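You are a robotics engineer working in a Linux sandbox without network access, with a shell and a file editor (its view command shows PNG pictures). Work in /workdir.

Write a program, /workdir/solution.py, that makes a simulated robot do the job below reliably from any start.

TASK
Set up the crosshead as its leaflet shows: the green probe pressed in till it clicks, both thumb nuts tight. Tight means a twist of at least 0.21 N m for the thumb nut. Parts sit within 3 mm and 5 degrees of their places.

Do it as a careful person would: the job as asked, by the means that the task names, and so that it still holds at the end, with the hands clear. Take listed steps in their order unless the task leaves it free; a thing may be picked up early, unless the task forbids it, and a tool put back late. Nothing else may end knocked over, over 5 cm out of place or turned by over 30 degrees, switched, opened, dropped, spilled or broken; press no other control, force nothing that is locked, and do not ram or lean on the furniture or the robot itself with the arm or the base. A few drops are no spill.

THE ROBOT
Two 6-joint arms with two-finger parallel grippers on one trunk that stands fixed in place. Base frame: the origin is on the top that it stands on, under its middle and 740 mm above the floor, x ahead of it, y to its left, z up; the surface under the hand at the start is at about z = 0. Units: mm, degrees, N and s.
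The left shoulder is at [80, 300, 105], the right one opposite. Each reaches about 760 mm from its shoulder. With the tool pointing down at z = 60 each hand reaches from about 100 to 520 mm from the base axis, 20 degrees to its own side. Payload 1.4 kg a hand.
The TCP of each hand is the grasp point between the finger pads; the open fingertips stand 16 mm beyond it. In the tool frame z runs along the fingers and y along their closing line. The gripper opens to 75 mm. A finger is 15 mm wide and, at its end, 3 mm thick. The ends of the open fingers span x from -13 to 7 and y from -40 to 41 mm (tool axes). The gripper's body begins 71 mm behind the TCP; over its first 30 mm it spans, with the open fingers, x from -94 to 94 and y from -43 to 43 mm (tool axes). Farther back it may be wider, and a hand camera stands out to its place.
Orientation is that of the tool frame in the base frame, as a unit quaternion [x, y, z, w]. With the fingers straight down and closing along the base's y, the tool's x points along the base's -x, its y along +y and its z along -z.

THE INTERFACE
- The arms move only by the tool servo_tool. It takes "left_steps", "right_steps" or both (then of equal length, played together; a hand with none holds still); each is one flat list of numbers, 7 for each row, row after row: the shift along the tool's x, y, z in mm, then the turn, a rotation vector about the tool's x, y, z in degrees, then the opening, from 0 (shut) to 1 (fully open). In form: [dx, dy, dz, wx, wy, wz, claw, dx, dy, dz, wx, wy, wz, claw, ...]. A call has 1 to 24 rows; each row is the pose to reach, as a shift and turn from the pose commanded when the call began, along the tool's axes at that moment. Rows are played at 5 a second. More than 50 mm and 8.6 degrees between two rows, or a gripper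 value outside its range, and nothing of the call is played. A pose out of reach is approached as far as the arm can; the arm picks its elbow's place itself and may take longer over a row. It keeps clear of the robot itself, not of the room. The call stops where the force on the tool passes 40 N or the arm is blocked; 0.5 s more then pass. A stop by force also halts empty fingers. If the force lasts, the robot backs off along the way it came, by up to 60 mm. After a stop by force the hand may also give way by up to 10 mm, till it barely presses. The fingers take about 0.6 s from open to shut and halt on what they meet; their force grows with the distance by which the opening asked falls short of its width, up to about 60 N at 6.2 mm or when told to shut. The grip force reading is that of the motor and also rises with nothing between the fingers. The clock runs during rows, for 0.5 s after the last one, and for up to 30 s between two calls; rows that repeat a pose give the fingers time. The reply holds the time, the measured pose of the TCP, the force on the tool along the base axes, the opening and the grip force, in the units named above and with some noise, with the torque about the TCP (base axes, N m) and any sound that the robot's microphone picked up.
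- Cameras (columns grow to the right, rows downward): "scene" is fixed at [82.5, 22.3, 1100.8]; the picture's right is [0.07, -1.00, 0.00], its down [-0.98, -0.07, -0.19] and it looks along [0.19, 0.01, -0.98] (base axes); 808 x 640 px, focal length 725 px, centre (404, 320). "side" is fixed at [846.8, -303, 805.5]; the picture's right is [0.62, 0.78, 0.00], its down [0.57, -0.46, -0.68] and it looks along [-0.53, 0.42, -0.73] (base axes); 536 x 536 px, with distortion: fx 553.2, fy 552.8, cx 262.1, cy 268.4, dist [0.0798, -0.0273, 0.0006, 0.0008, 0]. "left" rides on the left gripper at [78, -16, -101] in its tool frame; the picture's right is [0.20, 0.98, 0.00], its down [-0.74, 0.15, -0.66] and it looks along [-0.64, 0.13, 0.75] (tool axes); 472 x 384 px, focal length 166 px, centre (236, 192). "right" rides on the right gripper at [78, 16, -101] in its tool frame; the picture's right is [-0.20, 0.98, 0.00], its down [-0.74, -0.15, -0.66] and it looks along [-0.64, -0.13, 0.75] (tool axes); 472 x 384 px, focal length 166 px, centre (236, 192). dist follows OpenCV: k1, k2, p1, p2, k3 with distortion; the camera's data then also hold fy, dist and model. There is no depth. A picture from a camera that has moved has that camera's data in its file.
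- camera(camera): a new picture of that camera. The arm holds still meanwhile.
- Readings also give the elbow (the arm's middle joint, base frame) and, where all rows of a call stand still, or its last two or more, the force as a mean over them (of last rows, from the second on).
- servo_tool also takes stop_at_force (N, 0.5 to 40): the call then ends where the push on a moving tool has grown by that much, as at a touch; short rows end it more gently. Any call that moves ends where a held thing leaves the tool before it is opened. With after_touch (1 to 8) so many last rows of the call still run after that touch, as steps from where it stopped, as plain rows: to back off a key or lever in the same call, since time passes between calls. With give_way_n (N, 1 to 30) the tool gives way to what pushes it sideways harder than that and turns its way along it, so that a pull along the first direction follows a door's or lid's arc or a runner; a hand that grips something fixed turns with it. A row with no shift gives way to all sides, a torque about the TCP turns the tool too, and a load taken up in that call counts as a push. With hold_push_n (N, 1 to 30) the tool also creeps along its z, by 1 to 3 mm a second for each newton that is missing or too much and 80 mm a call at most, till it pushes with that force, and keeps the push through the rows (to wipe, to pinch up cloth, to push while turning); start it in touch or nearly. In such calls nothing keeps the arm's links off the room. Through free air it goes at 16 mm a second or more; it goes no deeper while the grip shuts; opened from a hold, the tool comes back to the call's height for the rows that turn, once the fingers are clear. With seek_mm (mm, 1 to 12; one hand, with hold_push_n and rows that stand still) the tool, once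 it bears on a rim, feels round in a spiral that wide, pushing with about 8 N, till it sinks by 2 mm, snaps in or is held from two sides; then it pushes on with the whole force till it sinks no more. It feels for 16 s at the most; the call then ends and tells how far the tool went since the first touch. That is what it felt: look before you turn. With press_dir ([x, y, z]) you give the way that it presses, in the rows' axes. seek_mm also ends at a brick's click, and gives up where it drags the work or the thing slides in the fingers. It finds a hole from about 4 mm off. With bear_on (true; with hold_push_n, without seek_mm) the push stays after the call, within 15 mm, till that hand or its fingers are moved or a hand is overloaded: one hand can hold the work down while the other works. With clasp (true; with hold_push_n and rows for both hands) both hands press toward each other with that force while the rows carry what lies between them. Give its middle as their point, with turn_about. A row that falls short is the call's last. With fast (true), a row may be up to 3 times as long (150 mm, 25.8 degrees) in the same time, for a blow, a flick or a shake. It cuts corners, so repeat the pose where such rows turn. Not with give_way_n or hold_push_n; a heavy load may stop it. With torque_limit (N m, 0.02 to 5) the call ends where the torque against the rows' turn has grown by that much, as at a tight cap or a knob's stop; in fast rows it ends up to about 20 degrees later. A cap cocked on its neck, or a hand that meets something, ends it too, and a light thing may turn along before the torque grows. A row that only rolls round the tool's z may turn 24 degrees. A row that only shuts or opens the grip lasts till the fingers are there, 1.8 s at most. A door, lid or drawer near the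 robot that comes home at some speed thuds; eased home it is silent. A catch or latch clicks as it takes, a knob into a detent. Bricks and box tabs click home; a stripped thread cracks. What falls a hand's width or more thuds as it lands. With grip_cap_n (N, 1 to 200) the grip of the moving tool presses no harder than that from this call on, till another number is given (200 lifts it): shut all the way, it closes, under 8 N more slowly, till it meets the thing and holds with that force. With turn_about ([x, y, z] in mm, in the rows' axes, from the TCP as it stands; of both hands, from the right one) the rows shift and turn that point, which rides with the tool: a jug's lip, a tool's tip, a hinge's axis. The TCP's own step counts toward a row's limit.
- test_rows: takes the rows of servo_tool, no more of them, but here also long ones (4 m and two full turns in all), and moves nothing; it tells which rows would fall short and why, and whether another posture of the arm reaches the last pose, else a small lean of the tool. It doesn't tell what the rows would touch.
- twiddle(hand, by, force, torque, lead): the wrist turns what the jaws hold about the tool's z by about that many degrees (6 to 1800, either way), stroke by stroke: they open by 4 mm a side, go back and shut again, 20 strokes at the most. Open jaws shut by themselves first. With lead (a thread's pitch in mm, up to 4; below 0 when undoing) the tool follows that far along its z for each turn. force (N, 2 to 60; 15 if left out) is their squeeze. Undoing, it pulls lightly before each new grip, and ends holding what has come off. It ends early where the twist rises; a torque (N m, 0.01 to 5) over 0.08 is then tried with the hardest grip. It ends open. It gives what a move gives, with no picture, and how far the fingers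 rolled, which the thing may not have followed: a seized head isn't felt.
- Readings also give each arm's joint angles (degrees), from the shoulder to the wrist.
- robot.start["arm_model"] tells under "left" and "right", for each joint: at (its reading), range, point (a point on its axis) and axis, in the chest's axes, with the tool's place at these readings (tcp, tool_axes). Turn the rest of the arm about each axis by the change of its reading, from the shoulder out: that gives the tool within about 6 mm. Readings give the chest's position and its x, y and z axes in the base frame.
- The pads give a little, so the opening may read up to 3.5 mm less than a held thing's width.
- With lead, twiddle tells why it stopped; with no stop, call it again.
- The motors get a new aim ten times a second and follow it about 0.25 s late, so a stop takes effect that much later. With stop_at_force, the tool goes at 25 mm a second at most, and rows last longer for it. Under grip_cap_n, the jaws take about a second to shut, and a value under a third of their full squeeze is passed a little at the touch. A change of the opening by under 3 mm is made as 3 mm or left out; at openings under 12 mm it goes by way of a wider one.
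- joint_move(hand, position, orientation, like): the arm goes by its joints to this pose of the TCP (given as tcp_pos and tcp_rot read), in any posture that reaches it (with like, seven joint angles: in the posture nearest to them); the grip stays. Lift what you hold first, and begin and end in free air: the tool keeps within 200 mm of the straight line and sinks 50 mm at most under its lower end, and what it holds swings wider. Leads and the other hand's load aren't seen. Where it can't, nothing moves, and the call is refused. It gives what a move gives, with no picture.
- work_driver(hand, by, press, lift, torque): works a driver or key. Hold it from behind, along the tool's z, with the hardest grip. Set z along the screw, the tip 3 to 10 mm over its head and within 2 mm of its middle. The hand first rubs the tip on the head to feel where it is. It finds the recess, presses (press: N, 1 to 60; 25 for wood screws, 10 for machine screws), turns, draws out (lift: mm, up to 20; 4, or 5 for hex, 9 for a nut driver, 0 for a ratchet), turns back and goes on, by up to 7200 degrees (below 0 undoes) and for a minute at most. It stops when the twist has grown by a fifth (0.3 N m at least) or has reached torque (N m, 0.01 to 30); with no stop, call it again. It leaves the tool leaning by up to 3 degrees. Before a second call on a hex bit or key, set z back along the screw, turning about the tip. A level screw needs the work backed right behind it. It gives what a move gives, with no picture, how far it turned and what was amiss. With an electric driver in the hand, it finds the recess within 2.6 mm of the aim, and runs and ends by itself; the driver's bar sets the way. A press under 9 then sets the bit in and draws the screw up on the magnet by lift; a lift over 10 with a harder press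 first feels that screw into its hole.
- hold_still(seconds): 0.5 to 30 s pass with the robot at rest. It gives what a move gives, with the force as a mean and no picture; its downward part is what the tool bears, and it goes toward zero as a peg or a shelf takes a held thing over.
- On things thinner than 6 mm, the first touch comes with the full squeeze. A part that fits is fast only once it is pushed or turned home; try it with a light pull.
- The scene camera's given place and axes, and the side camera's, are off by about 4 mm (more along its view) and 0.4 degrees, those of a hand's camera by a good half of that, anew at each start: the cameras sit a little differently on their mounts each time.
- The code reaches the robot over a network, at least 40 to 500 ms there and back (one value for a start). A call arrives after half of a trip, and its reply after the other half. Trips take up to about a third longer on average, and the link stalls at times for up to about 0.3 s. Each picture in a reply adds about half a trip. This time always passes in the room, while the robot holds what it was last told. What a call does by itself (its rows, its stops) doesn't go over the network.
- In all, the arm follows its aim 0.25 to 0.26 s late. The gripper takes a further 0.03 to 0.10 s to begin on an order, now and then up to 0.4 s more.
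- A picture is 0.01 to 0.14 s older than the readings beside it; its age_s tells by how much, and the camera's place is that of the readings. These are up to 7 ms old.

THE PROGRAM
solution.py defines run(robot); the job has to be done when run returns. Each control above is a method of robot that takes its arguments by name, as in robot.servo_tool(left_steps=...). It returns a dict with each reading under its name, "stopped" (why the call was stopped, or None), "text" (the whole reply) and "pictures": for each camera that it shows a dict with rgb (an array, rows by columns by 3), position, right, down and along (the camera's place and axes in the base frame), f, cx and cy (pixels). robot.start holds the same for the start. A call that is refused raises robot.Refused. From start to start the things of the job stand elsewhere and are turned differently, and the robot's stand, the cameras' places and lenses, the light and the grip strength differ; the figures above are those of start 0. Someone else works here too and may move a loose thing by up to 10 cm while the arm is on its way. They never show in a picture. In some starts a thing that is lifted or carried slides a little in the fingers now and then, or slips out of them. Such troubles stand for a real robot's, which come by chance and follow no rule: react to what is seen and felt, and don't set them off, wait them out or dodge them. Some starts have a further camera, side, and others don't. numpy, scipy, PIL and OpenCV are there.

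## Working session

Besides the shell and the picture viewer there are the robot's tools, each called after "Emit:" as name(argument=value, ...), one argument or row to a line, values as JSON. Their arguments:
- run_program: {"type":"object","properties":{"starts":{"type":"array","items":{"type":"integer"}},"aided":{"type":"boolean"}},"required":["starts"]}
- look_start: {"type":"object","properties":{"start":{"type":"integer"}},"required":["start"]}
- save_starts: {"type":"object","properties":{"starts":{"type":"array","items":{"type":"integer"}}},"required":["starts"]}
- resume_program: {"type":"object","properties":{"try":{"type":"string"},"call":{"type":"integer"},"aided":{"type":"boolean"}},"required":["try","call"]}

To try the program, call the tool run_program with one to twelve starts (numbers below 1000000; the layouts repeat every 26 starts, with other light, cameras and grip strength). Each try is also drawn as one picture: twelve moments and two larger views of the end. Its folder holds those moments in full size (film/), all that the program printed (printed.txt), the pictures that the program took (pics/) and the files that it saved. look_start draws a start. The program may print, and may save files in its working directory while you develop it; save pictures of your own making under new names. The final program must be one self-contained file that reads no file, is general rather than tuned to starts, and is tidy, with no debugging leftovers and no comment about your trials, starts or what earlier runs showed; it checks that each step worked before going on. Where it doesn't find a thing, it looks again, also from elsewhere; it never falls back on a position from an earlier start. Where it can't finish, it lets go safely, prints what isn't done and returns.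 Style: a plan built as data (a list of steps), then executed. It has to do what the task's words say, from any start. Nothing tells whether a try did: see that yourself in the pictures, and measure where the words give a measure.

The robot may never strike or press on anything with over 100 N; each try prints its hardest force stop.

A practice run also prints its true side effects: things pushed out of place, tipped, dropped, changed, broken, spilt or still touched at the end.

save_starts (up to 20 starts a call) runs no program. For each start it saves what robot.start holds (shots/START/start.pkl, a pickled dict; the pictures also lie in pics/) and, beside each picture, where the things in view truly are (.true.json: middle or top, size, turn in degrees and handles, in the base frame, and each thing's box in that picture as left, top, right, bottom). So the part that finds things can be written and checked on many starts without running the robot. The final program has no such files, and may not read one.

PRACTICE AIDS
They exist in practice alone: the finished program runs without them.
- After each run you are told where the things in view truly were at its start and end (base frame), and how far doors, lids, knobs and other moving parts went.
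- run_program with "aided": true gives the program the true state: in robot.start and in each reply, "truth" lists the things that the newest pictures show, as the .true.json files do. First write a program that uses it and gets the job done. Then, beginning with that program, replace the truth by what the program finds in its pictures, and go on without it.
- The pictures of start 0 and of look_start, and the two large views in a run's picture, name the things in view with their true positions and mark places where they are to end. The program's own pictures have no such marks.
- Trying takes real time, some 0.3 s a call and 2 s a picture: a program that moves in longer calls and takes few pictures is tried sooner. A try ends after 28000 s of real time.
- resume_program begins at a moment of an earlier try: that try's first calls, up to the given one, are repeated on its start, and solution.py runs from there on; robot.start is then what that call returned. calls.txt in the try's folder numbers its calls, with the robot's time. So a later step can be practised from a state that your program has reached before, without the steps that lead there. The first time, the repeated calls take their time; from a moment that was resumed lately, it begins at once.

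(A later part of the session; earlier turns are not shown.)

```bash
cd /workdir; cat src/c_*.py src/d_*.py
```

```text
# ---------------------------------------------------------------- pictures


def sample(image, uv, mode=cv2.INTER_LINEAR):
    """The image's values at an array of pixel positions."""
    shape = uv.shape[:-1]
    uv = uv.reshape(-1, 2).astype(np.float32)
    grid = np.resize(uv, (len(uv) // 1024 + 1, 1024, 2))
    values = cv2.remap(image, grid, None, mode, borderMode=cv2.BORDER_REPLICATE)
    return values.reshape((-1,) + image.shape[2:])[:len(uv)].reshape(shape + image.shape[2:])


def camera_pose(picture):
    u, _, v = np.linalg.svd(np.array([picture[k] for k in ("right", "down", "along")], float).T)
    return pose(u @ v, picture["position"])


class View:
    """A picture, the best known pose of its camera, and the solids that hide part of it."""

    def __init__(self, picture, T, hiders=()):
        self.T, self.hiders = T, list(hiders)
        self.focal = np.array([picture["f"], picture.get("fy", picture["f"])])
        self.centre = np.array([picture["cx"], picture["cy"]]) - 0.5
        rgb = np.asarray(picture["rgb"], np.float32)
        if picture.get("dist") is not None:
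            K = np.array([[self.focal[0], 0, self.centre[0]], [0, self.focal[1], self.centre[1]], [0, 0, 1]])
            rgb = cv2.undistort(rgb, K, np.array(picture["dist"], float))
        self.rgb = cv2.GaussianBlur(rgb, (0, 0), 0.6)
        r, g, b = np.moveaxis(self.rgb, -1, 0)
        self.tones = np.dstack([(r + g + b) / 3, 1.3 * (r - g), 0.6 * (r + g) - 1.2 * b])
        self.size = np.array(rgb.shape[1::-1])

    def pixels(self, points):
        """Pixel positions of points of the camera's frame."""
        return self.centre + self.focal * points[..., :2] / np.maximum(points[..., 2:], 1)

    def project(self, points):
        return self.pixels(carry(inverse(self.T), points))

    def inside(self, uv, border=3):
        return ((uv > border) & (uv < self.size - 1 - border)).all(-1)

    def on_level(self, uv, z):
        """Where the rays through pixels meet a level plane."""
        rays = np.concatenate([(uv - self.centre) / self.focal, np.ones_like(uv[..., :1])], -1) @ self.T[:3, :3].T
        return self.T[:3, 3] + rays * (z - self.T[2, 3]) / np.minimum(rays[..., 2:], -1e-3)

    def hidden(self, points, solids, margin):
        """Which points of the base frame lie behind one of the solids, given as (shape, pose)."""
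        eye = self.T[:3, 3]
        rays, length = unit(eye - points), norm(eye - points, axis=1)
        found = np.zeros(len(points), bool)
        for shape, T in solids:
            middle, reach = carry(T, shape.middle), shape.reach + max(margin, 0)
            along = ((middle - points) * rays).sum(1)
            near = (norm(middle - points - along[:, None] * rays, axis=1) < reach) & (along > -reach) & ~found
            if near.any():
                s = along[near, None] + np.arange(-reach, reach, 2.0)
                d = shape.distance(carry(inverse(T), points[near, None] + s[..., None] * rays[near, None]))
                found[near] = ((d < np.minimum(margin, s / 3 - 0.7)) & (s > 0) & (s < length[near, None] - 20)).any(1)
        return found


@dataclass
class Fit:
    """Where a shape and its pivot were seen, and how well its edges agreed with the picture."""

    T: np.ndarray
    pivot: np.ndarray
    agreement: float
    count: int
    information: np.ndarray


class Outline:
    """The edges of a shape that a view should show if the shape stood near a pose."""

    def __init__(self, view, shape, T, others=()):
        points, tangents, contrasts = shape.edges(carry(inverse(T), view.T[:3, 3]))
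        placed = carry(T, points)
        seen = view.inside(view.project(placed)) & ~view.hidden(placed, [(shape, T)], -0.3)
        seen &= ~view.hidden(placed, [*view.hiders, *others], 1.5)
        self.view, self.points, self.tangents, self.contrasts = view, points[seen], tangents[seen], contrasts[seen]

    def at(self, T):
        """Pixel positions and normals of the edges, for one pose of the shape or many."""
        M = inverse(self.view.T) @ T
        R = np.swapaxes(M[..., :3, :3], -1, -2)
        points = self.points @ R + M[..., None, :3, 3]
        uv = self.view.pixels(points)
        along = unit(self.view.pixels(points + 0.1 * self.tangents @ R) - uv)
        return uv, np.stack([-along[..., 1], along[..., 0]], -1)

    def strength(self, step):
        """Edge strength of steps in tone across the edges (first axis: the edges)."""
        contrast = self.contrasts.reshape((-1,) + (1,) * (step.ndim - 2))
        return np.where(contrast == 0, norm(step, axis=-1), contrast * step[..., 0])

    def scores(self, poses, blur):
        """How well each pose lays the edges on steps of the picture, from 0 to 1."""
        tones = cv2.GaussianBlur(self.view.tones, (0, 0), blur)
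        uv, normal = (np.swapaxes(a, 0, 1) for a in self.at(poses))
        along = normal[..., ::-1] * (1, -1)
        across, beside = (sample(tones, uv + blur * d) - sample(tones, uv - blur * d) for d in (normal, along))
        return np.tanh(np.maximum(self.strength(across) - norm(beside, axis=-1), 0) / 18).mean(0)

    def measure(self, T, reach):
        """For each edge point the offset of the nearest clear step, and whether there is one."""
        uv, normal = self.at(T)
        s = np.arange(-reach - 1, reach + 1.01, 0.5)
        tones = sample(self.view.tones, uv[:, None] + normal[:, None] * s[:, None], cv2.INTER_CUBIC)
        g, s = self.strength(tones[:, 2:] - tones[:, :-2]), s[2:-2]
        before, peak, after = g[:, :-2], g[:, 1:-1], g[:, 2:]
        merit = np.where((peak >= before) & (peak > after), np.minimum(peak, 12 + 0.3 * peak), 0)
        i, k = np.arange(len(g)), (merit * np.exp(-(s / reach) ** 2)).argmax(1)
        before, peak, after = before[i, k], peak[i, k], after[i, k]
        offset = s[k] + 0.25 * np.clip((before - after) / np.minimum(before - 2 * peak + after, -1e-6), -1, 1)
        return uv + normal * offset[:, None], normal, np.where(merit[i, k] > 4, np.minimum(peak / 15, 1), 0)


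def fit_shape(view, shape, T, spread, pivot=None, start=None, others=(), reaches=(3, 2, 1.5, 1.5)):
    """Fits a shape's edges to a view.

    The shape is expected at T, give or take `spread` along and about the axes of `pivot`.
    """
    pivot = T if pivot is None else pivot
    tail, spread = inverse(pivot) @ T, np.maximum(spread, 1e-3)
    x = np.zeros(6) if start is None else untwist(inverse(pivot) @ start @ inverse(tail))
    outline = Outline(view, shape, pivot @ twist(x) @ tail, others)
    if len(outline.points) < 12:
        return Fit(T, pivot, 0.0, 0, np.zeros((6, 6)))
    for reach in reaches:
        target, normal, weight = outline.measure(pivot @ twist(x) @ tail, reach)
        for scale in (reach / 2, reach / 3, reach / 4):
            poses = np.array([pivot @ twist(x + d) @ tail for d in np.vstack([np.zeros(6), 0.01 * np.eye(6)])])
            errors = ((outline.at(poses)[0] - target) * normal).sum(-1)
            error, J = errors[0], (errors[1:] - errors[0]).T / 0.01
            w = weight / (1 + (error / scale) ** 2) ** 2
            information = J.T @ (w[:, None] * J)
            x = x - np.linalg.solve(information + np.diag(spread ** -2.0), J.T @ (w * error) + x / spread ** 2)
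    agreement = float(np.mean(np.sqrt(weight) * (np.abs(error) < 0.7)))
    return Fit(pivot @ twist(x) @ tail, pivot @ twist(x), agreement, len(error), information)


def shifts(T, span, step, yaws=(0,)):
    """Poses round T on its level."""
    offsets = np.arange(-span, span + 0.1, step)
    turns = pose(about(2, np.array(yaws, float)) @ T[:3, :3], T[:3, 3])
    return (pose(p=lattice(offsets, offsets, [0]))[:, None] @ turns).reshape(-1, 4, 4)


def search_shape(view, shape, T, spread, guesses, blur=1.2, tries=3, **options):
    """Fits a shape from the best few of many guessed poses."""
    outline = Outline(view, shape, T, options.get("others", ()))
    if len(outline.points) < 12:
        return Fit(T, T, 0.0, 0, np.zeros((6, 6)))
    scores, middles = outline.scores(guesses, blur), view.project(guesses[:, :3, 3])
    fits = []
    for _ in range(tries):
        best = scores.argmax()
        fits.append(fit_shape(view, shape, T, spread, start=guesses[best], **options))
        scores[norm(middles - middles[best], axis=1) < 2.5 * blur] = -1
    return max(fits, key=lambda f: f.agreement * min(1, f.count / (0.7 * len(outline.points))))
# ---------------------------------------------------------------- the arm's build

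SHOULDER_OUT, UPPER_ARM, FOREARM, WRIST = 20.0, 264.0, np.array([-60.0, 0.0, 245.0]), 74.0
HAND = np.array([44.05, 0.0, 166.3])
OPENING = 75.0
MOVING_JOINTS = [0, 1, 3, 4, 5, 6]


class Chain:
    """Forward and inverse kinematics of one arm, for one posture or many."""

    def __init__(self, start, side):
        model = start["arm_model"][side]
        self.sign = float(np.sign(model["axis"][0][2]))
        self.base = np.round([*model["point"][0][:2], start["chest position"][2]])
        self.low, self.high = np.array(model["range"])[MOVING_JOINTS].T

    def links(self, q):
        """The shoulder, elbow and wrist points and the tool's pose."""
        q = np.moveaxis(np.asarray(q, float), -1, 0)
        turn = about(2, self.sign * q[0])
        shoulder = self.base + SHOULDER_OUT * turn[..., 0]
        elbow = shoulder + UPPER_ARM * (turn @ about(1, q[1]))[..., 2]
        wrist = elbow + turn @ about(1, q[1] + q[2]) @ FOREARM
        pitched = turn @ about(1, q[1] + q[2] + q[3])
        R = pitched @ about(0, self.sign * (q[4] - 90)) @ about(2, self.sign * q[5])
        return shoulder, elbow, wrist, pose(R, wrist + WRIST * pitched[..., 2] + R @ HAND)

    def forward(self, q):
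        return self.links(q)[3]

    def backward(self, T):
        """The joint angles for a tool pose; NaN where the arm is too short."""
        R = T[..., :3, :3]
        x, y, z = np.moveaxis(T[..., :3, 3] - R @ HAND - self.base, -1, 0)
        turn = np.degrees(np.arctan2(y, x))
        M = about(2, -turn) @ R
        yaw = np.degrees(np.arcsin(np.clip(-M[..., 1, 2], -1, 1)))
        pitch = (np.degrees(np.arctan2(M[..., 0, 2], M[..., 2, 2])) + 45) % 360 - 45
        rest = about(0, -yaw) @ about(1, -pitch) @ M
        roll = np.degrees(np.arctan2(rest[..., 1, 0], rest[..., 0, 0]))
        out = np.hypot(x, y) - SHOULDER_OUT - WRIST * np.sin(np.radians(pitch))
        up = z - WRIST * np.cos(np.radians(pitch))
        fore = norm(FOREARM)
        cosine = (out ** 2 + up ** 2 - UPPER_ARM ** 2 - fore ** 2) / (2 * UPPER_ARM * fore)
        bend = np.arccos(np.where(np.abs(cosine) < 1, cosine, np.nan))
        lean = np.degrees(np.arctan2(out, up) - np.arctan2(fore * np.sin(bend), UPPER_ARM + fore * np.cos(bend)))
        elbow = np.degrees(bend + np.arctan2(-FOREARM[0], FOREARM[2]))
        return np.stack([self.sign * turn, lean, elbow, pitch - lean - elbow,
                         90 + self.sign * yaw, self.sign * roll], -1)

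    def slack(self, q):
        """Degrees left to the nearest end of a joint's range or to a straight elbow."""
        room = np.minimum(np.minimum(q - self.low, self.high - q).min(-1), (q[..., 2] - 16) / 3)
        return np.where(np.isnan(room), -90.0, room)

    def self_gap(self, q):
        """Roughly how far the hand keeps from where the robot would halt it for its own or the parked arm."""
        shoulder, elbow, wrist, T = self.links(q)
        neighbour = self.base[:2] * (1, -1)
        gaps = [norm(wrist[..., :2] - neighbour, axis=-1) - 130]
        for x, y, z, radius in ((80, 18 * self.sign, -138, 41), (-34, 0, -82, 97)):
            centre = (T @ (x, y, z, 1))[..., :3]
            gaps += [to_segment(centre, shoulder, elbow) - radius - 35,
                     to_segment(centre, self.base * (1, 1, 0), self.base) - radius - 33,
                     norm(centre[..., :2], axis=-1) - radius, norm(centre[..., :2] - neighbour, axis=-1) - radius - 50]
        return np.min(gaps, 0)


TIP = 16.0
FINGER = np.array([(-66, -94, 13, 38), (-52, -94, 12, 30), (-40, -62, 11, 22), (-20, -38, 9, 14),
                   (0, -20, 7.5, 7.5), (TIP, -6, 6.5, 3)])  # z, back edge, front edge, thickness
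FINGER_EDGES = [((5.6, 2.7, 16), (6.1, 7.4, -12), 12), ((-5.2, 0, 16), (-19.2, 0, 0), 8),
                ((-19.2, 0, 0), (-26.9, 0, -12), 5), ((5.6, 0, 16), (5.6, 2.7, 16), 2), ((5.6, 0, 16), (-5.2, 0, 16), 4)]


class Jaws:
    """The palm and the fingers at some opening, as a shape in the tool's frame."""

    middle, reach = np.array([-35.0, 0.0, -45.0]), 110.0

    def __init__(self, opening):
        self.half = opening / 2

    @staticmethod
    def profile(z):
        return [np.interp(z, FINGER[:, 0], FINGER[:, k]) for k in (1, 2, 3)]

    def distance(self, points):
        x, y, z = np.moveaxis(points, -1, 0)
        back, front, thickness = self.profile(z)
        out = np.abs(y) - self.half
        across = np.where(z < FINGER[0, 0], np.abs(y) - 45, np.maximum(-out, out - thickness))
        return np.maximum.reduce([0.75 * (back - x), x - front, across, z - TIP, -100 - z])

    def spheres(self, camera_side):
        """Spheres (x, y, z, r) that hold the whole hand with its camera."""
        found = [(x, y, -86, 25) for x in (-76, -42, -8) for y in (-27, 0, 27)]
        found += [(6, y, -76, 12) for y in (-30, -10, 10, 30)]
        found += [(-44, 0, -120, 38), (-44, 0, -160, 42), (74, 16 * camera_side, -105, 28)]
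        found += [(x, 0.2 * x * camera_side, -114, 12) for x in (12, 30, 48)]
        for z in (14.5, 11, 6, 0, -7, -15, -25, -37, -51):
            back, front, thickness = self.profile(z)
            r = thickness / 2
            found += [(x, side * (self.half + r), z, r + (14.5 - z) / 20)
                      for x in np.linspace(back + r, front - r, 5) for side in (1, -1)]
        return np.array(found, float)


class Fingertips(Jaws):
    """The fingers' outline near their ends, as the hand's camera sees it."""

    def distance(self, points):
        return np.full(points.shape[:-1], 1e3)

    def edges(self, eye):
        points, tangents = [], []
        for (a, b, count), side in itertools.product(FINGER_EDGES, (1, -1)):
            a, b = (np.add((a, b), (0, self.half, 0)) * (1, side, 1))
            points.append(a + (np.arange(count)[:, None] + 0.5) / count * (b - a))
            tangents += [unit(b - a)] * count
        return np.vstack(points), np.array(tangents), np.zeros(len(tangents))


def tool_turn(tilt, heading):
    """The tool's axes with a level closing line, the fingers leaning by `tilt` toward `heading`."""
    return about(2, heading) @ about(1, 180 - np.asarray(tilt, float))
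```

```bash
cd /workdir; cat src/e_*.py src/f_*.py
```

```text
# ---------------------------------------------------------------- moving an arm

FRICTION_LAG = 0.2  # degrees by which a joint trails its command
STIFFNESS = np.radians([80, 80, 80, 10, 10, 10])  # N m for each degree between a joint and its command
MIDDLE = np.array([30.0, 5, 85, 70, 90, 0])
SAG = np.array([0, 0.015, 0.008, 0, -0.012, 0])  # share by which a joint truly turns more than its motor
MODEL_SPREAD = np.array([2.0] * 6 + [8, 8, 4, 0.7, 0.7, 1] + [0.25] * 3 + [0.005, 0.01, 0.01, 0.01, 0.01, 0.005])


class Trouble(Exception):
    """A step did not go as planned."""


@dataclass
class Sighting:
    """A thing's pose in the hand camera's frame, kept for calibrating the arm."""

    q: np.ndarray
    landmark: Thing
    seen: np.ndarray
    weight: np.ndarray


class Arm:
    """One arm. Postures are the motors' angles; poses are where the tool truly is."""

    def __init__(self, robot, side):
        self.robot, self.side, self.chain = robot, side, Chain(robot.start, side)
        self.offsets, self.gains, self.stand, self.sightings = np.zeros(6), 1 + SAG, np.eye(4), []
        self.bias, self.strain = np.zeros(6), np.zeros(6)
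        self.opening, self.held, self.grip, self.sounds = OPENING, None, None, set()
        self.failures = []
        self.read(robot.start)
        self.aim, self.guessing = self.q, False
        self.mount = self.given_mount = inverse(self.pose) @ camera_pose(robot.start["pictures"][side])

    def read(self, reply):
        self.reply = reply
        given = pose(Rotation.from_quat(reply[f"{self.side}_tcp_rot"]).as_matrix(), reply[f"{self.side}_tcp_pos"])
        q = np.array(reply[f"{self.side}_joint angles"])[MOVING_JOINTS]
        back = inverse(self.chain.forward(q))
        J = untwist(back @ self.chain.forward(q + 0.01 * np.eye(6))).T / 0.01
        self.q = q + np.linalg.solve(J.T @ J + np.eye(6), J.T @ untwist(back @ given))
        self.width = reply[f"{self.side}_width"]
        self.sounds |= set(re.findall("[a-z]+", str(reply.get("heard", ""))))
        self.force = np.array(reply.get(f"{self.side}_mean force", reply[f"{self.side}_contact_force"]))

    @property
    def pose(self):
        return self.forward(self.q)

    @property
    def foot(self):
        """The middle of the held part's underside."""
        return carry(self.pose, self.grip[:3, 3])

    def joints(self, q):
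        """The joints' true angles for the motors' angles."""
        return MIDDLE + (q - MIDDLE) * self.gains + self.offsets

    def forward(self, q):
        return self.stand @ self.chain.forward(self.joints(q))

    def posture(self, T):
        return MIDDLE + (self.chain.backward(inverse(self.stand) @ T) - self.offsets - MIDDLE) / self.gains

    def spheres(self, q, opening, load=None):
        """Spheres round the forearm, the hand and points that it carries, for many postures."""
        _, elbow, wrist, T = self.chain.links(self.joints(q))
        local = Jaws(opening).spheres(self.chain.sign)
        if load is not None:
            local = np.vstack([local, np.c_[load, np.zeros(len(load))]])
        hand = local[:, :3] @ np.swapaxes(T[..., :3, :3], -1, -2) + T[..., None, :3, 3]
        fore = elbow[..., None, :] + np.linspace(0, 1, 5)[:, None] * (wrist - elbow)[..., None, :]
        centres = carry(self.stand, np.concatenate([hand, fore], -2))
        radii = np.broadcast_to(np.r_[local[:, 3], [48] * 5][:, None], centres.shape[:-1] + (1,))
        return np.concatenate([centres, radii], -1)

    def rows(self, aims):
        rows = untwist(inverse(self.chain.forward(self.aim)) @ self.chain.forward(aims))
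        return {f"{self.side}_steps": np.c_[rows, np.full(len(rows), self.opening / OPENING)].ravel().tolist()}

    def reaches(self, T):
        """Whether the robot lets the hand come down to a pose, with a little to spare."""
        inward = unit((self.chain.base - T[:3, 3]) * (1, 1, 0))
        q = self.posture(np.array([raised(T, 50), raised(T, 25), T, shifted(T, 4 * (inward - UP))])) + self.bias
        if self.chain.self_gap(q).min() > 35:
            return True
        aims = np.vstack([np.linspace(self.aim, q[0], 12)[1:-1], q])
        return not np.isnan(aims).any() and "fall short" not in self.robot.test_rows(**self.rows(aims))["text"]

    def play(self, aims, **options):
        """Commands the motors through postures; returns why the robot stopped, if it did."""
        if np.isnan(aims).any():
            raise Trouble(f"the {self.side} arm does not reach there")
        aims = np.clip(aims, self.chain.low + 0.3, self.chain.high - 0.3)
        for first in range(0, len(aims), 24):
            chunk = np.array(aims[first:first + 24])
            self.read(self.robot.servo_tool(**self.rows(chunk), **options))
            self.aim = chunk[-1]
            if self.reply["stopped"]:
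                self.slacken()
                if self.held and "left the tool" in self.reply["stopped"]:
                    kind, self.held = self.held.kind, None
                    raise Trouble(f"the {kind} slipped out of the fingers")
                return self.reply["stopped"]
        return None

    def slacken(self):
        """Takes the command to lie where the arm stands, as it does after a stop."""
        self.aim, self.strain, self.guessing = self.q + self.bias, np.zeros(6), True

    def anchor(self):
        """Makes the command known again, by a move in joint space that goes nowhere."""
        self.slacken()
        T = self.chain.forward(self.aim)
        dbg("anchor", self.q, self.bias)
        try:
            self.read(self.robot.joint_move(hand=self.side, position=T[:3, 3].tolist(), like=np.insert(self.aim, 2, 0).tolist(),
                                            orientation=Rotation.from_matrix(T[:3, :3]).as_quat().tolist()))
            self.guessing = False
        except self.robot.Refused as e:
            dbg("refused", e)
        dbg("anchored", self.q, self.reply["text"][:100])

    def follow(self, postures, free=True, **options):
        """Runs through postures, leading each joint by what friction and load hold it back."""
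        aims = []
        for step, q in zip(np.diff([self.q, *postures], axis=0), postures):
            self.strain = np.clip(self.strain + 0.7 * step, -FRICTION_LAG, FRICTION_LAG)
            aims.append(q + self.bias + self.strain)
        stop = self.play(aims, **options)
        if free and not stop and not self.guessing and self.chain.slack(aims[-1]) > 0.5:
            self.bias = np.clip(self.bias + 0.6 * (postures[-1] - self.q), -2, 2)
        return stop

    def sweep(self, waypoints):
        """Moves smoothly through postures in free air."""
        if self.guessing:
            self.anchor()
        corners = np.array([self.q, *waypoints])
        fine = np.vstack([np.linspace(a, b, 40, endpoint=False) for a, b in zip(corners, corners[1:])] + [corners[-1]])
        poses = self.chain.forward(fine)
        steps = untwist(inverse(poses[:-1]) @ poses[1:])
        rows = np.r_[0, np.cumsum(np.maximum(norm(steps[:, :3], axis=1) / 36, norm(steps[:, 3:], axis=1) / 7.5))]
        ticks = np.arange(1, int(rows[-1]) + 4)
        speeds = np.minimum(np.minimum(ticks / 2, ticks[::-1] / 3), 1)
        marks = np.cumsum(speeds) / speeds.sum() * rows[-1]
        stop = self.follow(np.array([np.interp(marks, rows, joint) for joint in fine.T]).T)
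        dbg("swept", self.side, self.q, self.aim - self.q, self.pose[:3, 3] - self.forward(corners[-1])[:3, 3], self.held is not None)
        if stop or np.abs(self.q - corners[-1]).max() > 4:
            self.slacken()
            raise Trouble(f"the {self.side} arm fell short: {stop}")

    def line(self, T, step=10.0, rest=0, **options):
        """Moves the tool straight to a pose, by `step` mm a row."""
        start = self.pose
        d = untwist(inverse(start) @ T)
        count = int(max(norm(d[:3]) / step, norm(d[3:]) / 5)) + 1
        poses = np.array([between(start, T, min(k / count, 1)) for k in range(1, count + 1 + rest)])
        return self.follow(self.posture(poses), **options)

    def withdraw(self, height):
        """Raises the fingertips straight up, leaning the hand outward as far as the joints need it."""
        tip = carry(self.pose, TIP * UP)
        across = unit(np.cross(tip - self.chain.base, UP))
        leans = Rotation.from_rotvec(np.arange(0, 31, 2.0)[:, None] * across, degrees=True).as_matrix()
        poses = np.array([raised(turned(self.pose, R, tip), height) for R in leans])
        able = self.chain.slack(self.posture(poses)) > min(2.5, self.chain.slack(self.q) - 0.5)
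        if able.any():
            self.line(poses[able.argmax()], 8)
        elif height > 12:
            self.withdraw(height - 10)

    def settle(self, T, point=(0, 0, TIP), tolerance=0.8):
        """Repeats a move until a point of the tool lies about where the pose puts it."""
        bias = self.bias
        for tries_left in range(4, -1, -1):
            miss = norm((carry(self.pose, point) - carry(T, point)) * (1, 1, 0.6))
            if miss < (tolerance * (1.6 - 0.15 * tries_left) if tries_left else 3.5):
                return
            if not tries_left or self.line(T):
                break
        self.bias = bias
        self.slacken()
        raise Trouble(f"the {self.side} hand was held back")

    def levers(self, point):
        """How a point that rides with the tool moves (m) and turns (rad) with each joint (rad)."""
        now, moved = self.pose, self.forward(self.q + 0.01 * np.eye(6)) @ inverse(self.pose)
        turns = Rotation.from_matrix(moved[:, :3, :3]).as_rotvec()
        return np.c_[((moved @ np.r_[point, 1])[:, :3] - point) / 1000, turns] / np.radians(0.01)

    def bear(self, point, down=0.0, torque=0.0, rows=3):
        """Bears down on a point and twists clockwise about it, and lets go of all other strain."""
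        aim = self.q + self.bias + self.levers(point) @ (0, 0, -down, 0, 0, -torque) / STIFFNESS
        self.strain = np.zeros(6)
        return self.play(np.linspace(self.aim, aim, max(rows, int(np.abs(aim - self.aim).max() / 2)) + 1)[1:])

    def load(self, point):
        """The force (N) and torque (N m) that the tool puts on a point, by how far the joints are held back."""
        weights = 1 / (STIFFNESS * FRICTION_LAG)
        A = np.vstack([weights[:, None] * self.levers(point), np.diag([0.1, 0.1, 0.05, 3, 3, 0.5])])
        return np.linalg.lstsq(A, np.r_[(self.aim - self.q - self.bias) / FRICTION_LAG, np.zeros(6)], rcond=None)[0]

    def set_opening(self, opening, **options):
        self.opening = float(np.clip(opening, 0, OPENING))
        self.play([self.aim], **options)

    def look(self):
        picture = self.robot.camera(camera=self.side)["pictures"][self.side]
        return View(picture, self.pose @ self.mount, [(Jaws(self.width), self.pose)])

    def find_mount(self, view):
        """Places the camera on the hand by where the fingertips show in its picture."""
        view.T, hiders, view.hiders = self.given_mount, view.hiders, []
        guesses = pose(p=np.array(list(itertools.product(range(-7, 8), range(-6, 7), (-4, 0, 4))), float))
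        fit = search_shape(view, Fingertips(self.width), np.eye(4), np.array([3, 3, 3, 0, 0, 0]), guesses)
        if fit.agreement > 0.85:
            self.mount = self.given_mount = inverse(fit.T) @ self.given_mount
        view.T, view.hiders = self.pose @ self.mount, hiders
        return fit.agreement > 0.85

    def calibrate(self, view, landmark, fit):
        """Fits the joints' offsets and the arm's stand to all that its camera has seen."""
        eye = carry(inverse(fit.pivot), view.T[:3, 3])
        doubt = np.linalg.inv(fit.information + 1e-3 * np.eye(6))
        doubt += np.diag([0.3] * 3 + [0.2 if landmark.kind == "block" else 30] * 3) ** 2
        doubt[:3, :3] += np.outer(eye, eye) * (0.2 / landmark.shape.radius) ** 2
        weight = np.linalg.cholesky(np.linalg.inv(doubt)).T
        self.sightings.append(Sighting(self.q, landmark, inverse(view.T) @ fit.pivot, weight))

        marks = list(dict.fromkeys(s.landmark for s in self.sightings))
        index = [marks.index(s.landmark) for s in self.sightings]
        q, seen, weights = (np.array([getattr(s, k) for s in self.sightings]) for k in ("q", "seen", "weight"))
        places = np.array([s.landmark.T for s in self.sightings])
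        play = np.array([(0.01,) * 3 if m.kind == "block" else (8, 8, 0.5) for m in marks])
        foot = pose(p=self.chain.base)

        def errors(x):
            offsets, stand, lean, gains, moves = np.split(x * np.r_[MODEL_SPREAD, play.ravel()], (6, 12, 15, 21))
            self.offsets, self.gains = offsets, 1 + SAG + gains
            self.stand, self.mount = foot @ twist(stand) @ inverse(foot), twist([0, 0, 0, *lean]) @ self.given_mount
            misses = untwist(inverse(self.forward(q) @ self.mount @ seen) @ pose(p=moves.reshape(-1, 3)[index]) @ places)
            misses = (weights @ misses[..., None])[..., 0]
            return np.r_[(misses / (1 + (misses ** 2).sum(1, keepdims=True) / 25) ** 0.25).ravel(), x]

        errors(least_squares(errors, np.zeros(len(MODEL_SPREAD) + play.size), method="lm", xtol=1e-4).x)
        view.T, view.hiders = self.pose @ self.mount, [(Jaws(self.width), self.pose)]
# ---------------------------------------------------------------- finding things by their colours

TABLE_COLOUR = np.array([0.66, 1.0, 0.83], np.float32)
STANDING, LYING = np.eye(4), pose(about(1, 84.5), (-29, 0, 4.6))
LEANING = pose(about(1, 36))


def ramp(x, low, high):
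    return np.clip((x - low) / (high - low), 0, 1)


def colour_maps(view, covered=()):
    """How much each pixel looks like each material; spheres in `covered` blank out the arms."""
    r, g, b = np.moveaxis(view.rgb, -1, 0)
    table = (g > 1.25 * r) & (g > 1.05 * b) & (g < 2 * r)
    glare = ramp(np.minimum(r, g), 205, 235) * ramp(b / (r + 1), 0.97, 0.88)
    typical = np.median(view.rgb[table], 0) if table.any() else 100 * TABLE_COLOUR
    r, g, b = np.moveaxis(view.rgb / typical * TABLE_COLOUR + 0.02, -1, 0)
    grey = (r + g + b) / 3
    solid, warm, blue = ramp(r / g, 0.74, 0.86), ramp(b / r, 0.9, 0.76), ramp(b / g, 1.15, 1.35)
    green = ramp(b / g, 0.76, 0.68) * ramp(r / g, 0.76, 0.66)
    plain = solid * (1 - warm) * (1 - blue)
    brightest = cv2.dilate(grey, np.ones((7, 7)))
    maps = {"solid": solid, "warm": np.maximum(warm * solid, glare), "blue": blue, "green": green,
            "table": (1 - solid) * (1 - blue) * (1 - green), "cold": 1 - warm * ramp(grey, 0.5, 1),
            "steel": plain * ramp(grey, 0.6, 0.9), "black": solid * (1 - warm) * ramp(grey, 1.5, 1.2),
            "white": solid * ramp(b / r, 0.6, 0.72) * ramp(grey, 0.9, 1.2),
            "hole": ramp(grey / brightest, 0.85, 0.6), "shade": ramp(grey / brightest, 0.9, 0.75),
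            "face": ramp(grey / brightest, 0.55, 0.75)}
    seen = np.ones(grey.shape, np.float32)
    for x, y, z, radius in covered:
        point = carry(inverse(view.T), (x, y, z))
        if point[2] > radius:
            cv2.circle(seen, np.round(view.pixels(point)).astype(int), int(radius * view.focal[0] / point[2]), 0, -1)
    seen[[0, -1]] = seen[:, [0, -1]] = 0
    return {name: (m * seen + 0.5 * (1 - seen) * (name == "table")).astype(np.float32) for name, m in maps.items()}


def circles(z, *radii):
    return np.vstack([r * spokes(12) + z * UP for r in radii])


def border(z, a, b):
    return np.vstack([lattice((-a, a), np.linspace(-b, b, 5), [z]), lattice(np.linspace(-a, a, 5), (-b, b), [z])])


@dataclass
class Look:
    """How a thing looks when it rests in one way: zones of (material, points, share expected)."""

    kind: str
    zones: list
    rest: np.ndarray = field(default_factory=lambda: STANDING)
    yaws: tuple = (0,)
    stride: float = 1.2


LOOKS = [
    Look("sleeve", [("steel", circles(40, 17, 24), 1), ("table", circles(40, 32), 0.7), ("hole", circles(30, 1), 0.7)]),
    Look("guider", [("warm", circles(20, 7, 13), 0.9), ("table", circles(20, 20), 0.7), ("face", circles(20, 13), 0.9),
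                    ("shade", circles(28, 5), 0.8)]),
    Look("ring", [("warm", circles(16, 18.5, 24), 1), ("table", circles(16, 32), 0.7), ("cold", circles(16, 4, 11), 0.8)]),
    Look("carrier", [("black", circles(22, 19, 24), 1), ("table", circles(14, 35), 0.9), ("shade", circles(22, 14), 0.4)]),
    Look("die", [("steel", circles(17, 13), 0.9), ("steel", circles(26, 5), 0.9), ("table", circles(17, 21), 0.8)]),
    Look("heater", [("white", circles(58, 1, 5.5), 1), ("face", circles(58, 1), 1), ("table", circles(58, 12.5), 0.7)]),
    Look("probe", [("green", circles(46, 1, 4), 1), ("warm", circles(24, 14), 0.55)], flat(0, 0, 0, 22)),
    Look("plate", [("black", lattice((-53, -30, -18, 18, 30, 53), (-15, 15), [10]), 1), ("table", border(5, 64, 28), 0.9),
                   ("table", circles(5, 4), 0.8)], yaws=range(0, 180, 6), stride=3),
    Look("collar", [("steel", circles(9, 7.7), 0.9), ("hole", circles(9, 1), 1), ("table", circles(9, 15), 0.8)]),
    Look("nut", [("warm", circles(14, 7, 12), 1), ("face", circles(14, 7, 11), 1), ("hole", circles(14, 1), 1),
                 ("table", circles(14, 20), 0.7)]),
    Look("heater", [("white", lattice([-4], (-4, 4), (41, 47, 54)), 1), ("solid", lattice([-4], [0], (4, 12, 20, 28)), 0.8),
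                    ("table", lattice([0], (-9.5, 9.5), (2, 12, 22)), 0.9), ("table", lattice([0], (-13, 13), (42, 54)), 0.9),
                    ("table", lattice([0], (-3, 3), (-6, 65)), 0.9)], LYING, range(0, 360, 8), 2),
]
BLOCK_LOOK = Look("block", [("steel", lattice((-52, -27, 27, 52), (-52, -25, 25, 52), [TOP]), 1), ("blue", border(10, 67, 79), 0.5),
                            ("table", border(10, 100, 94), 0.8), ("face", border(TOP, 54, 54), 1)], yaws=range(0, 180, 5), stride=4)
RACK_LOOK = Look("rack", [("warm", lattice((-12, 12), np.linspace(-98, 98, 8), [44]), 1), ("table", border(30, 34, 116), 0.8)],
                 yaws=range(0, 180, 4), stride=5)
LEAFLET_LOOK = Look("leaflet", [("white", lattice([0], np.linspace(-200, 200, 9), (8, 50)), 0.8),
                                ("table", lattice([0], np.linspace(-200, 200, 9), (-10, -25)), 0.9),
                                ("table", lattice([0], (-235, -222, 222, 235), (5, 20, 35)), 0.9),
                                ("hole", lattice([0], np.linspace(-190, 190, 20), np.linspace(20, 160, 8)), 0.12)],
                    LEANING, range(0, 360, 3), 8)


def likeness(view, maps, look, places, yaw):
    """Of many places on the table, those where a thing of this look may stand, with their scores."""
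    scores, eye = np.ones(len(places)), inverse(view.T)
    for material, points, share in look.zones:
        local = carry(flat(0, 0, yaw) @ look.rest, points) @ eye[:3, :3].T
        value = sample(maps[material], view.pixels(carry(eye, places)[:, None] + local)).mean(1) / share
        scores = scores * (np.minimum(value, 1) + 0.1 * value) / 1.1
        places, scores = places[scores > 0.25], scores[scores > 0.25]
        if not len(places):
            break
    return places, scores


def spot(view, maps, look, count=8):
    """The best places for a look, as (score, pose), best first."""
    material, points, _ = look.zones[0]
    anchor = carry(look.rest, points[0])
    rows, columns = np.nonzero(maps[material] > 0.5)
    hits = view.on_level(np.c_[columns, rows].astype(float), anchor[2])
    hits = hits[(np.abs(hits[:, 0] - 350) < 550) & (np.abs(hits[:, 1]) < 1100)]
    cells = np.round(hits[:, :2] / look.stride) @ (1, 1j)
    hits = hits[np.unique(cells, return_index=True)[1]]
    hits = hits[near_table(view, maps, hits, look)]
    found = []
    for yaw in look.yaws if len(hits) else ():
        places, scores = likeness(view, maps, look, hits - about(2, yaw) @ anchor, yaw)
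        found += [(score, place, yaw) for score, place in zip(scores, places)]
    best = []
    for score, place, yaw in sorted(found, key=lambda f: -f[0]):
        T = flat(place[0], place[1], yaw) @ look.rest
        if all(norm(T[:2, 3] - other[:2, 3]) > 15 for _, other in best):
            best.append((score, T))
        if len(best) == count:
            break
    return best


def near_table(view, maps, points, look):
    """Which points show close enough to the table's colour to be the rim of a thing."""
    away = cv2.distanceTransform((maps["table"] < 0.9).astype(np.uint8), cv2.DIST_L2, 3)
    return sample(away, view.project(points)) * norm(points - view.T[:3, 3], axis=1) / view.focal[0] < 15 + 8 * look.stride


def blank(view, maps, thing):
    """Takes a known thing out of the colour maps."""
    points = thing.shape.hull[thing.shape.hull[:, 0] == 0] if thing.kind == "leaflet" else thing.shape.hull
    outline = cv2.convexHull(view.project(carry(thing.T, points[points[:, 2] != STUD_TOP] * 0.95)).astype(np.int32))
    for name, m in maps.items():
        cv2.fillConvexPoly(m, outline, 0.7 if name == "table" else 0)


def spot_parts(view, maps, kinds, hiders):
    """What may be loose parts of these kinds, as (score, thing), best first."""
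    found = []
    for look in LOOKS:
        shape, spread = SHAPES[look.kind], np.array([3, 3, 0, 0, 0, 5 * (len(look.yaws) > 1)])
        for score, T in spot(view, maps, look) if look.kind in kinds else ():
            fit = fit_shape(view, shape, T, spread, pose(p=T[:3, 3]), others=hiders)
            found.append((score * min(1, fit.agreement / 0.7) ** 0.5, Thing(look.kind, shape, fit.T)))
    return sorted(found, key=lambda f: -f[0])


def overlap(a, b):
    """Whether two things stand too close to be both real."""
    inner = carry(inverse(a.T) @ b.T, (b.shape.hull - b.shape.middle) * 0.7 + b.shape.middle)
    return a.shape.distance(inner).min() < 0 or norm((a.place - b.place)[:2]) < (32 if a.kind == b.kind else 15)
```

```bash
cd /workdir; cat src/g_*.py
```

```text
# ---------------------------------------------------------------- planning grasps and ways

GRIPS = {  # width between the pads, height of the fingertips over the part's foot
    "sleeve": (54, 32), "guider": (30, 12), "ring": (54, 3), "carrier": (54, 8), "die": (32, 10.5),
    "heater": (16, 40), "probe": (14, 30), "plate": (42, 2), "collar": (22, 2), "nut": (30, 5.5)}
OTHER_GRIPS = {"heater": [(0, 0, 6)], "plate": [(x, 0, 0) for x in (-38, -20, 20, 38)]}  # shifts of the fingertips
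CRUISE_FLOOR = 70.0


def grasp(kind, place, tilt, heading):
    """The tool's pose that holds an upright part standing at a place."""
    R = tool_turn(tilt, heading)
    height = GRIPS[kind][1] + 6.5 * np.abs(np.sin(np.radians(tilt)))
    return pose(R, place + np.asarray(height)[..., None] * UP - R @ (-1, 0, TIP))


def grips(kind, fine, firm):
    """Poses of the tool in the frame of a part that it holds, and how awkward each is."""
    tilts = np.arange(-45, 68, 2.5) if fine else np.arange(-10, 66, 5.0)
    places = np.array([(0, 0, 0), *(() if firm else OTHER_GRIPS.get(kind, ()))], float)
    awkward = norm(places, axis=1)[:, None] / 6 + np.abs(tilts - 10) / 10 + np.maximum(-10 - tilts, 0) / 6
    return np.concatenate([grasp(kind, place, tilts, 0) for place in places]), awkward.ravel()


def stances(kind, T, step=5.0):
    """A part's frame, turned about the part's axis in each way in which level fingers can close on it."""
    if kind == "plate" or T[2, 2] < 0.7:
        return T @ pose(about(2, np.array([0.0, 180.0])))
    return pose(about(2, np.arange(0, 360, step)), T[:3, 3])


def holding(stance, grip):
    """The tool's pose on a part. On a lying one the fingertips go down past its axis."""
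    return pose(p=-2.5 * (1 - stance[..., 2:3, 2]) * UP) @ stance @ grip


def lift_height(thing):
    """How far the fingers rise from a grasp to stand clear over the part, and the part over its hole."""
    return max(thing.shape.height - GRIPS[thing.kind][1], min(thing.place[2], 36)) + 14


def rate(arm, poses, opening, rise, things):
    """What it costs to work at tool poses and come to them from above; infinite where it cannot be done."""
    q = arm.posture(np.array([raised(poses, h) for h in (0, min(12, rise), (12 + rise) / 2, rise)]))
    slack = arm.chain.slack(q).min(0)
    costs, able = np.full(slack.shape, np.inf), slack > 2
    if able.any():
        q = q[:, able]
        spheres = arm.spheres(q, opening)
        gaps, own = clearance(spheres, things), arm.chain.self_gap(q).min(0)
        gaps[0] = np.where(gaps[0] > 0, clearance(spheres[0][:, spheres[0, 0, :, 3] > 11], things), -1)
        cost = 25 / (slack[able] + 1) + np.maximum(11 - gaps.min(0), 0) + np.maximum(25 - own, 0) / 4
        cost += (np.abs(q[0, :, 5]) + np.abs(q[0, :, 4] - 90)) / 90
        costs[able] = np.where((gaps.min(0) > 0) & (gaps[0] > 3) & (own > -25), cost, np.inf)
    for failed in arm.failures:
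        alike = (poses[..., :3, :3] * failed[:3, :3]).sum((-1, -2)) > 2.8
        costs += 6 * (alike & (norm(poses[..., :3, 3] - failed[:3, 3], axis=-1) < 70))
    return costs


class Site:
    """The ways in which an arm can hold a part in one place: a cost for each grip and each stance."""

    def __init__(self, arm, stands, holds, opening, rise, things):
        self.arm, self.stands, self.tools = arm, stands, holding(stands, holds[:, None])
        self.costs = rate(arm, self.tools, min(opening, OPENING), rise, things)

    def stance(self, grip):
        """The best stance for a grip; None if the robot refuses it, and then it is struck out."""
        best = self.costs[grip].argmin()
        if self.arm.reaches(self.tools[grip, best]):
            return self.stands[best]
        self.costs[grip, best] = np.inf
        return None


def cruise_postures(arm, ends):
    """Postures high over the table to pass through between two others."""
    found = []
    for q in ends:
        reach = norm((arm.chain.forward(q)[:3, 3] - arm.chain.base)[:2])
        for radius, height in itertools.product((reach, 0.5 * reach + 90, 170), (150, 220, 300)):
            R = tool_turn(np.array([0, 10, 20, 30, 45, 60]), 0)
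            options = arm.chain.backward(pose(R, arm.chain.base * (1, 1, 0) + (radius, 0, height)))
            found += [(q[0], *o[1:5], q[5]) for o in options[arm.chain.slack(options) > 4][:1]]
    return found


def route(arm, goal, things):
    """Postures that lead the arm and what it holds clear of the things to a goal."""
    nodes = np.array([arm.q, goal, *cruise_postures(arm, (arm.q, goal))])
    poses = arm.forward(nodes)
    load = None if arm.held is None else carry(arm.grip, arm.held.shape.hull)
    lengths = np.maximum(np.abs(nodes[:, None] - nodes).max(-1), norm(poses[:, None, :3, 3] - poses[:, :3, 3], axis=-1) / 4)
    at_ends = np.minimum(clearance(arm.spheres(nodes[:2], arm.opening, load), things), arm.chain.self_gap(nodes[:2]))

    @functools.lru_cache(maxsize=None)
    def room(i, j):
        q = np.linspace(nodes[i], nodes[j], int(lengths[i, j] / 2.5) + 2)
        spheres, tool = arm.spheres(q, arm.opening, load), arm.forward(q)[:, None, :3, 3]
        away = norm(tool - poses[:2, :3, 3], axis=-1)
        aside = norm((tool - poses[:2, :3, 3])[..., :2], axis=-1).min(1)
        if ((spheres[..., 2] - spheres[..., 3]).min(1) < np.minimum(aside - 10, CRUISE_FLOOR)).any():
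            return -1.0
        gaps = np.minimum(clearance(spheres, things), arm.chain.self_gap(q))
        return np.where(gaps < (at_ends - 2 + away / 8).min(1), gaps, 40).min()

    ways = [(0, *via, 1) for count in range(3) for via in itertools.permutations(range(2, len(nodes)), count)]
    ways.sort(key=lambda way: sum(lengths[leg] + 3 for leg in zip(way, way[1:])))
    for margin in (24, 14, 6):
        for way in ways:
            if all(room(*leg) > margin for leg in zip(way, way[1:])):
                return nodes[list(way[1:])]
    raise Trouble(f"no clear way for the {arm.side} arm")
```

```bash
cd /workdir; cat src/h_*.py
```

```text
# ---------------------------------------------------------------- seating parts and turning nuts

PECKS = [(0, 0), (0, 0), (1.8, 0), (-1.8, 0), (0, 1.4), (0, -1.4), (3.6, 0), (-3.6, 0),
         (1.8, 1.4), (-1.8, -1.4), (1.8, -1.4), (-1.8, 1.4)]
CLICKS = {"snap", "click"}
PITCH = 1.25    # of the studs' thread
NUT_GRIP = 7.0  # how much lower than for carrying a nut is gripped for turning
TIGHT = 0.5     # N m, well over the least that is asked, as it is felt through the joints


@dataclass(frozen=True)
class Seat:
    """Where a part belongs in the block's frame. The other heights count from there."""

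    kind: str
    place: tuple
    entry: float       # where the part meets its hole or stud
    rise: float        # where it hangs clear over everything
    rest: float = 0.0  # where it comes to rest before it is pressed or screwed home

    def frame(self, block):
        return block @ flat(*self.place[:2], 90, self.place[2])


@dataclass
class Hold:
    """A way to move a part: the arm, the tool's pose in the part's frame, and the part's stance at either end."""

    cost: float
    arm: Arm
    thing: Thing
    grip: np.ndarray
    take: np.ndarray
    put: np.ndarray = None


class Insertion:
    """Brings a held part over its seat, finds the way in by light touches, and pushes it home."""

    def __init__(self, job, seat, hold):
        self.job, self.seat, self.arm, self.block = job, seat, hold.arm, job.block.T
        self.turn = inverse(seat.frame(self.block)) @ hold.put

    @property
    def frame(self):
        return self.seat.frame(self.block) @ self.turn

    @property
    def foot(self):
        return carry(inverse(self.frame), self.arm.foot)

    def aim(self, x, y, height):
        return self.frame @ flat(x, y, 0, height) @ inverse(self.arm.grip)

    def look(self, learn=False):
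        if self.arm.guessing:
            raise Trouble(f"the hand met something over the {self.seat.kind}'s seat")
        view, self.block = self.job.see_block(self.arm, learn)
        return view

    def touch(self, x, y, reach):
        """Comes down at an offset from the seat, and follows the part down for as long as it sinks."""
        arm, seat = self.arm, self.seat
        if self.foot[2] < seat.entry + 2:
            arm.line(self.aim(*self.foot[:2], seat.entry + 5), 6, free=False)
        if norm(self.foot[:2] - (x, y)) > 1.5:
            arm.line(self.aim(x, y, seat.entry + 5))
        arm.settle(self.aim(x, y, seat.entry + 2.5), arm.grip[:3, 3])
        dbg("above", x, y, self.foot - seat.entry * UP)
        arm.line(self.aim(x, y, seat.entry - reach), 2, free=False)
        dbg("peck", self.foot - seat.entry * UP, arm.load(arm.foot))
        for _ in range(8):
            before = self.foot[2]
            if seat.rest + 1 < before < seat.entry - 3.5:
                stride = min(2 * (seat.entry - before), 20)
                arm.line(self.aim(*self.foot[:2], max(before - stride, seat.rest - 3)), 4, free=False)
            if before - self.foot[2] < 2:
                arm.bear(arm.foot, 5)
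            dbg("sank", self.foot - seat.entry * UP, arm.load(arm.foot))
            if before - self.foot[2] < 0.7 or arm.guessing:
                break

    def rock(self):
        """Works a part that sticks on its way down, by leaning it round under a firmer push."""
        for side in [*spokes(4), 0 * UP]:
            if self.arm.bear(self.arm.foot + 25 * side, 11):
                break
            dbg("rocked", self.foot)
        self.arm.bear(self.arm.foot, 4)

    def press(self):
        """Pushes harder and harder till there is a click."""
        arm, point = self.arm, self.arm.foot
        for force in (8, 12, 16, 20, 24, 28, 31, 34, 37, 40, 43):
            if arm.sounds & CLICKS or arm.bear(point, force):
                break
            dbg("pressed", force, arm.foot - point, arm.load(point), arm.force)
        if not arm.sounds & CLICKS:
            raise Trouble(f"the {self.seat.kind} does not click")

    def run(self):
        job, seat, arm = self.job, self.seat, self.arm
        job.travel(arm, self.aim(0, 0, seat.rise))
        job.check_grip(arm, self.look(learn=True))
        arm.line(self.aim(0, 0, seat.entry + 4), 4)
        self.look()
        arm.sounds.clear()
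        depth = seat.entry - seat.rest
        beside = [(0, 4.2)] if depth < 4 else []
        for count, (x, y) in enumerate(beside + PECKS):
            self.touch(x, y, 3.5 if count else 4.5)
            view = self.look()
            if seat.rest + 3 < self.foot[2] < seat.entry - 5:
                self.rock()
                view = self.look()
            dbg("stopped at", self.foot)
            if count >= len(beside) and (self.foot[2] < seat.rest + min(3.5, depth / 2) or arm.sounds & CLICKS):
                break
            job.check_grip(arm, view, self.frame[2, 3] + seat.entry if abs(self.foot[2] - seat.entry) < 5 else None)
            dbg("slid", self.foot - seat.entry * UP)
        else:
            raise Trouble(f"the {seat.kind} does not go in")
        if seat.kind == "probe":
            self.press()
        arm.bear(arm.foot, 1)
        dbg("seat", seat.kind, self.foot)


class Wrench:
    """A hand that stands over a nut and turns it in strokes about the upright, between two headings."""

    def __init__(self, arm, place, tilt, first, last):
        self.arm, self.place, self.tilt, self.first, self.last = arm, place, tilt, first, last
        self.middle = (first + last) / 2

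    @property
    def heading(self):
        return self.middle + wrap(bearing(self.arm.pose[:, 1]) - 90 - self.middle)

    @property
    def twist(self):
        return -self.arm.load(self.place)[5]

    def swing(self, heading, pace):
        headings = np.linspace(self.heading, heading, int(abs(heading - self.heading) / pace) + 2)[1:]
        return self.arm.follow(self.arm.posture(grasp("nut", self.place, self.tilt, headings)), free=False, fast=True)

    def swing_open(self, heading):
        self.arm.set_opening(46)
        if self.arm.guessing:
            self.arm.anchor()
        if self.swing(heading, 22):
            raise Trouble("the hand met something by the nut")

    def regrip(self, force):
        """Lets go, swings back to the stroke's beginning and grips with a force."""
        self.swing_open(self.first)
        self.arm.settle(grasp("nut", self.place, self.tilt, self.first), tolerance=1.5)
        self.arm.set_opening(0, grip_cap_n=force)
        if not 25 < self.arm.width < 32:
            raise Trouble("the fingers missed the nut")

    def turn(self, degrees, pace):
        """Turns clockwise as far as asked or as the stroke goes; returns how far."""
        before = self.heading
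        self.swing(max(before - degrees, self.last), pace)
        return before - self.heading

    def snug(self, torque):
        """Turns on with a grip that slides before it harms the thread; returns whether the twist rose that high."""
        self.regrip(30)
        while self.heading > self.last + 10:
            self.turn(40, 7)
            dbg("snug", self.heading, self.twist, self.arm.width, self.arm.reply[self.arm.side + "_wrist_torque"][2])
            if self.arm.guessing or self.twist > torque:
                return True
        return False

    def holds(self, torque):
        """Whether the nut comes to stand under a twist."""
        self.regrip(200)
        still = 0
        for _ in range(14):
            before = self.heading
            if self.arm.bear(self.place, 0, torque, rows=2):
                return False
            dbg("twist", torque, before - self.heading, self.arm.width, self.twist, self.arm.reply[self.arm.side + "_wrist_torque"][2])
            still = still + 1 if before - self.heading < 0.6 and self.twist > 0.8 * torque else 0
            if still == 3:
                break
        self.arm.bear(self.place)
        return still == 3

    def leave(self):
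        self.swing_open(self.middle)
        self.arm.withdraw(30)
```

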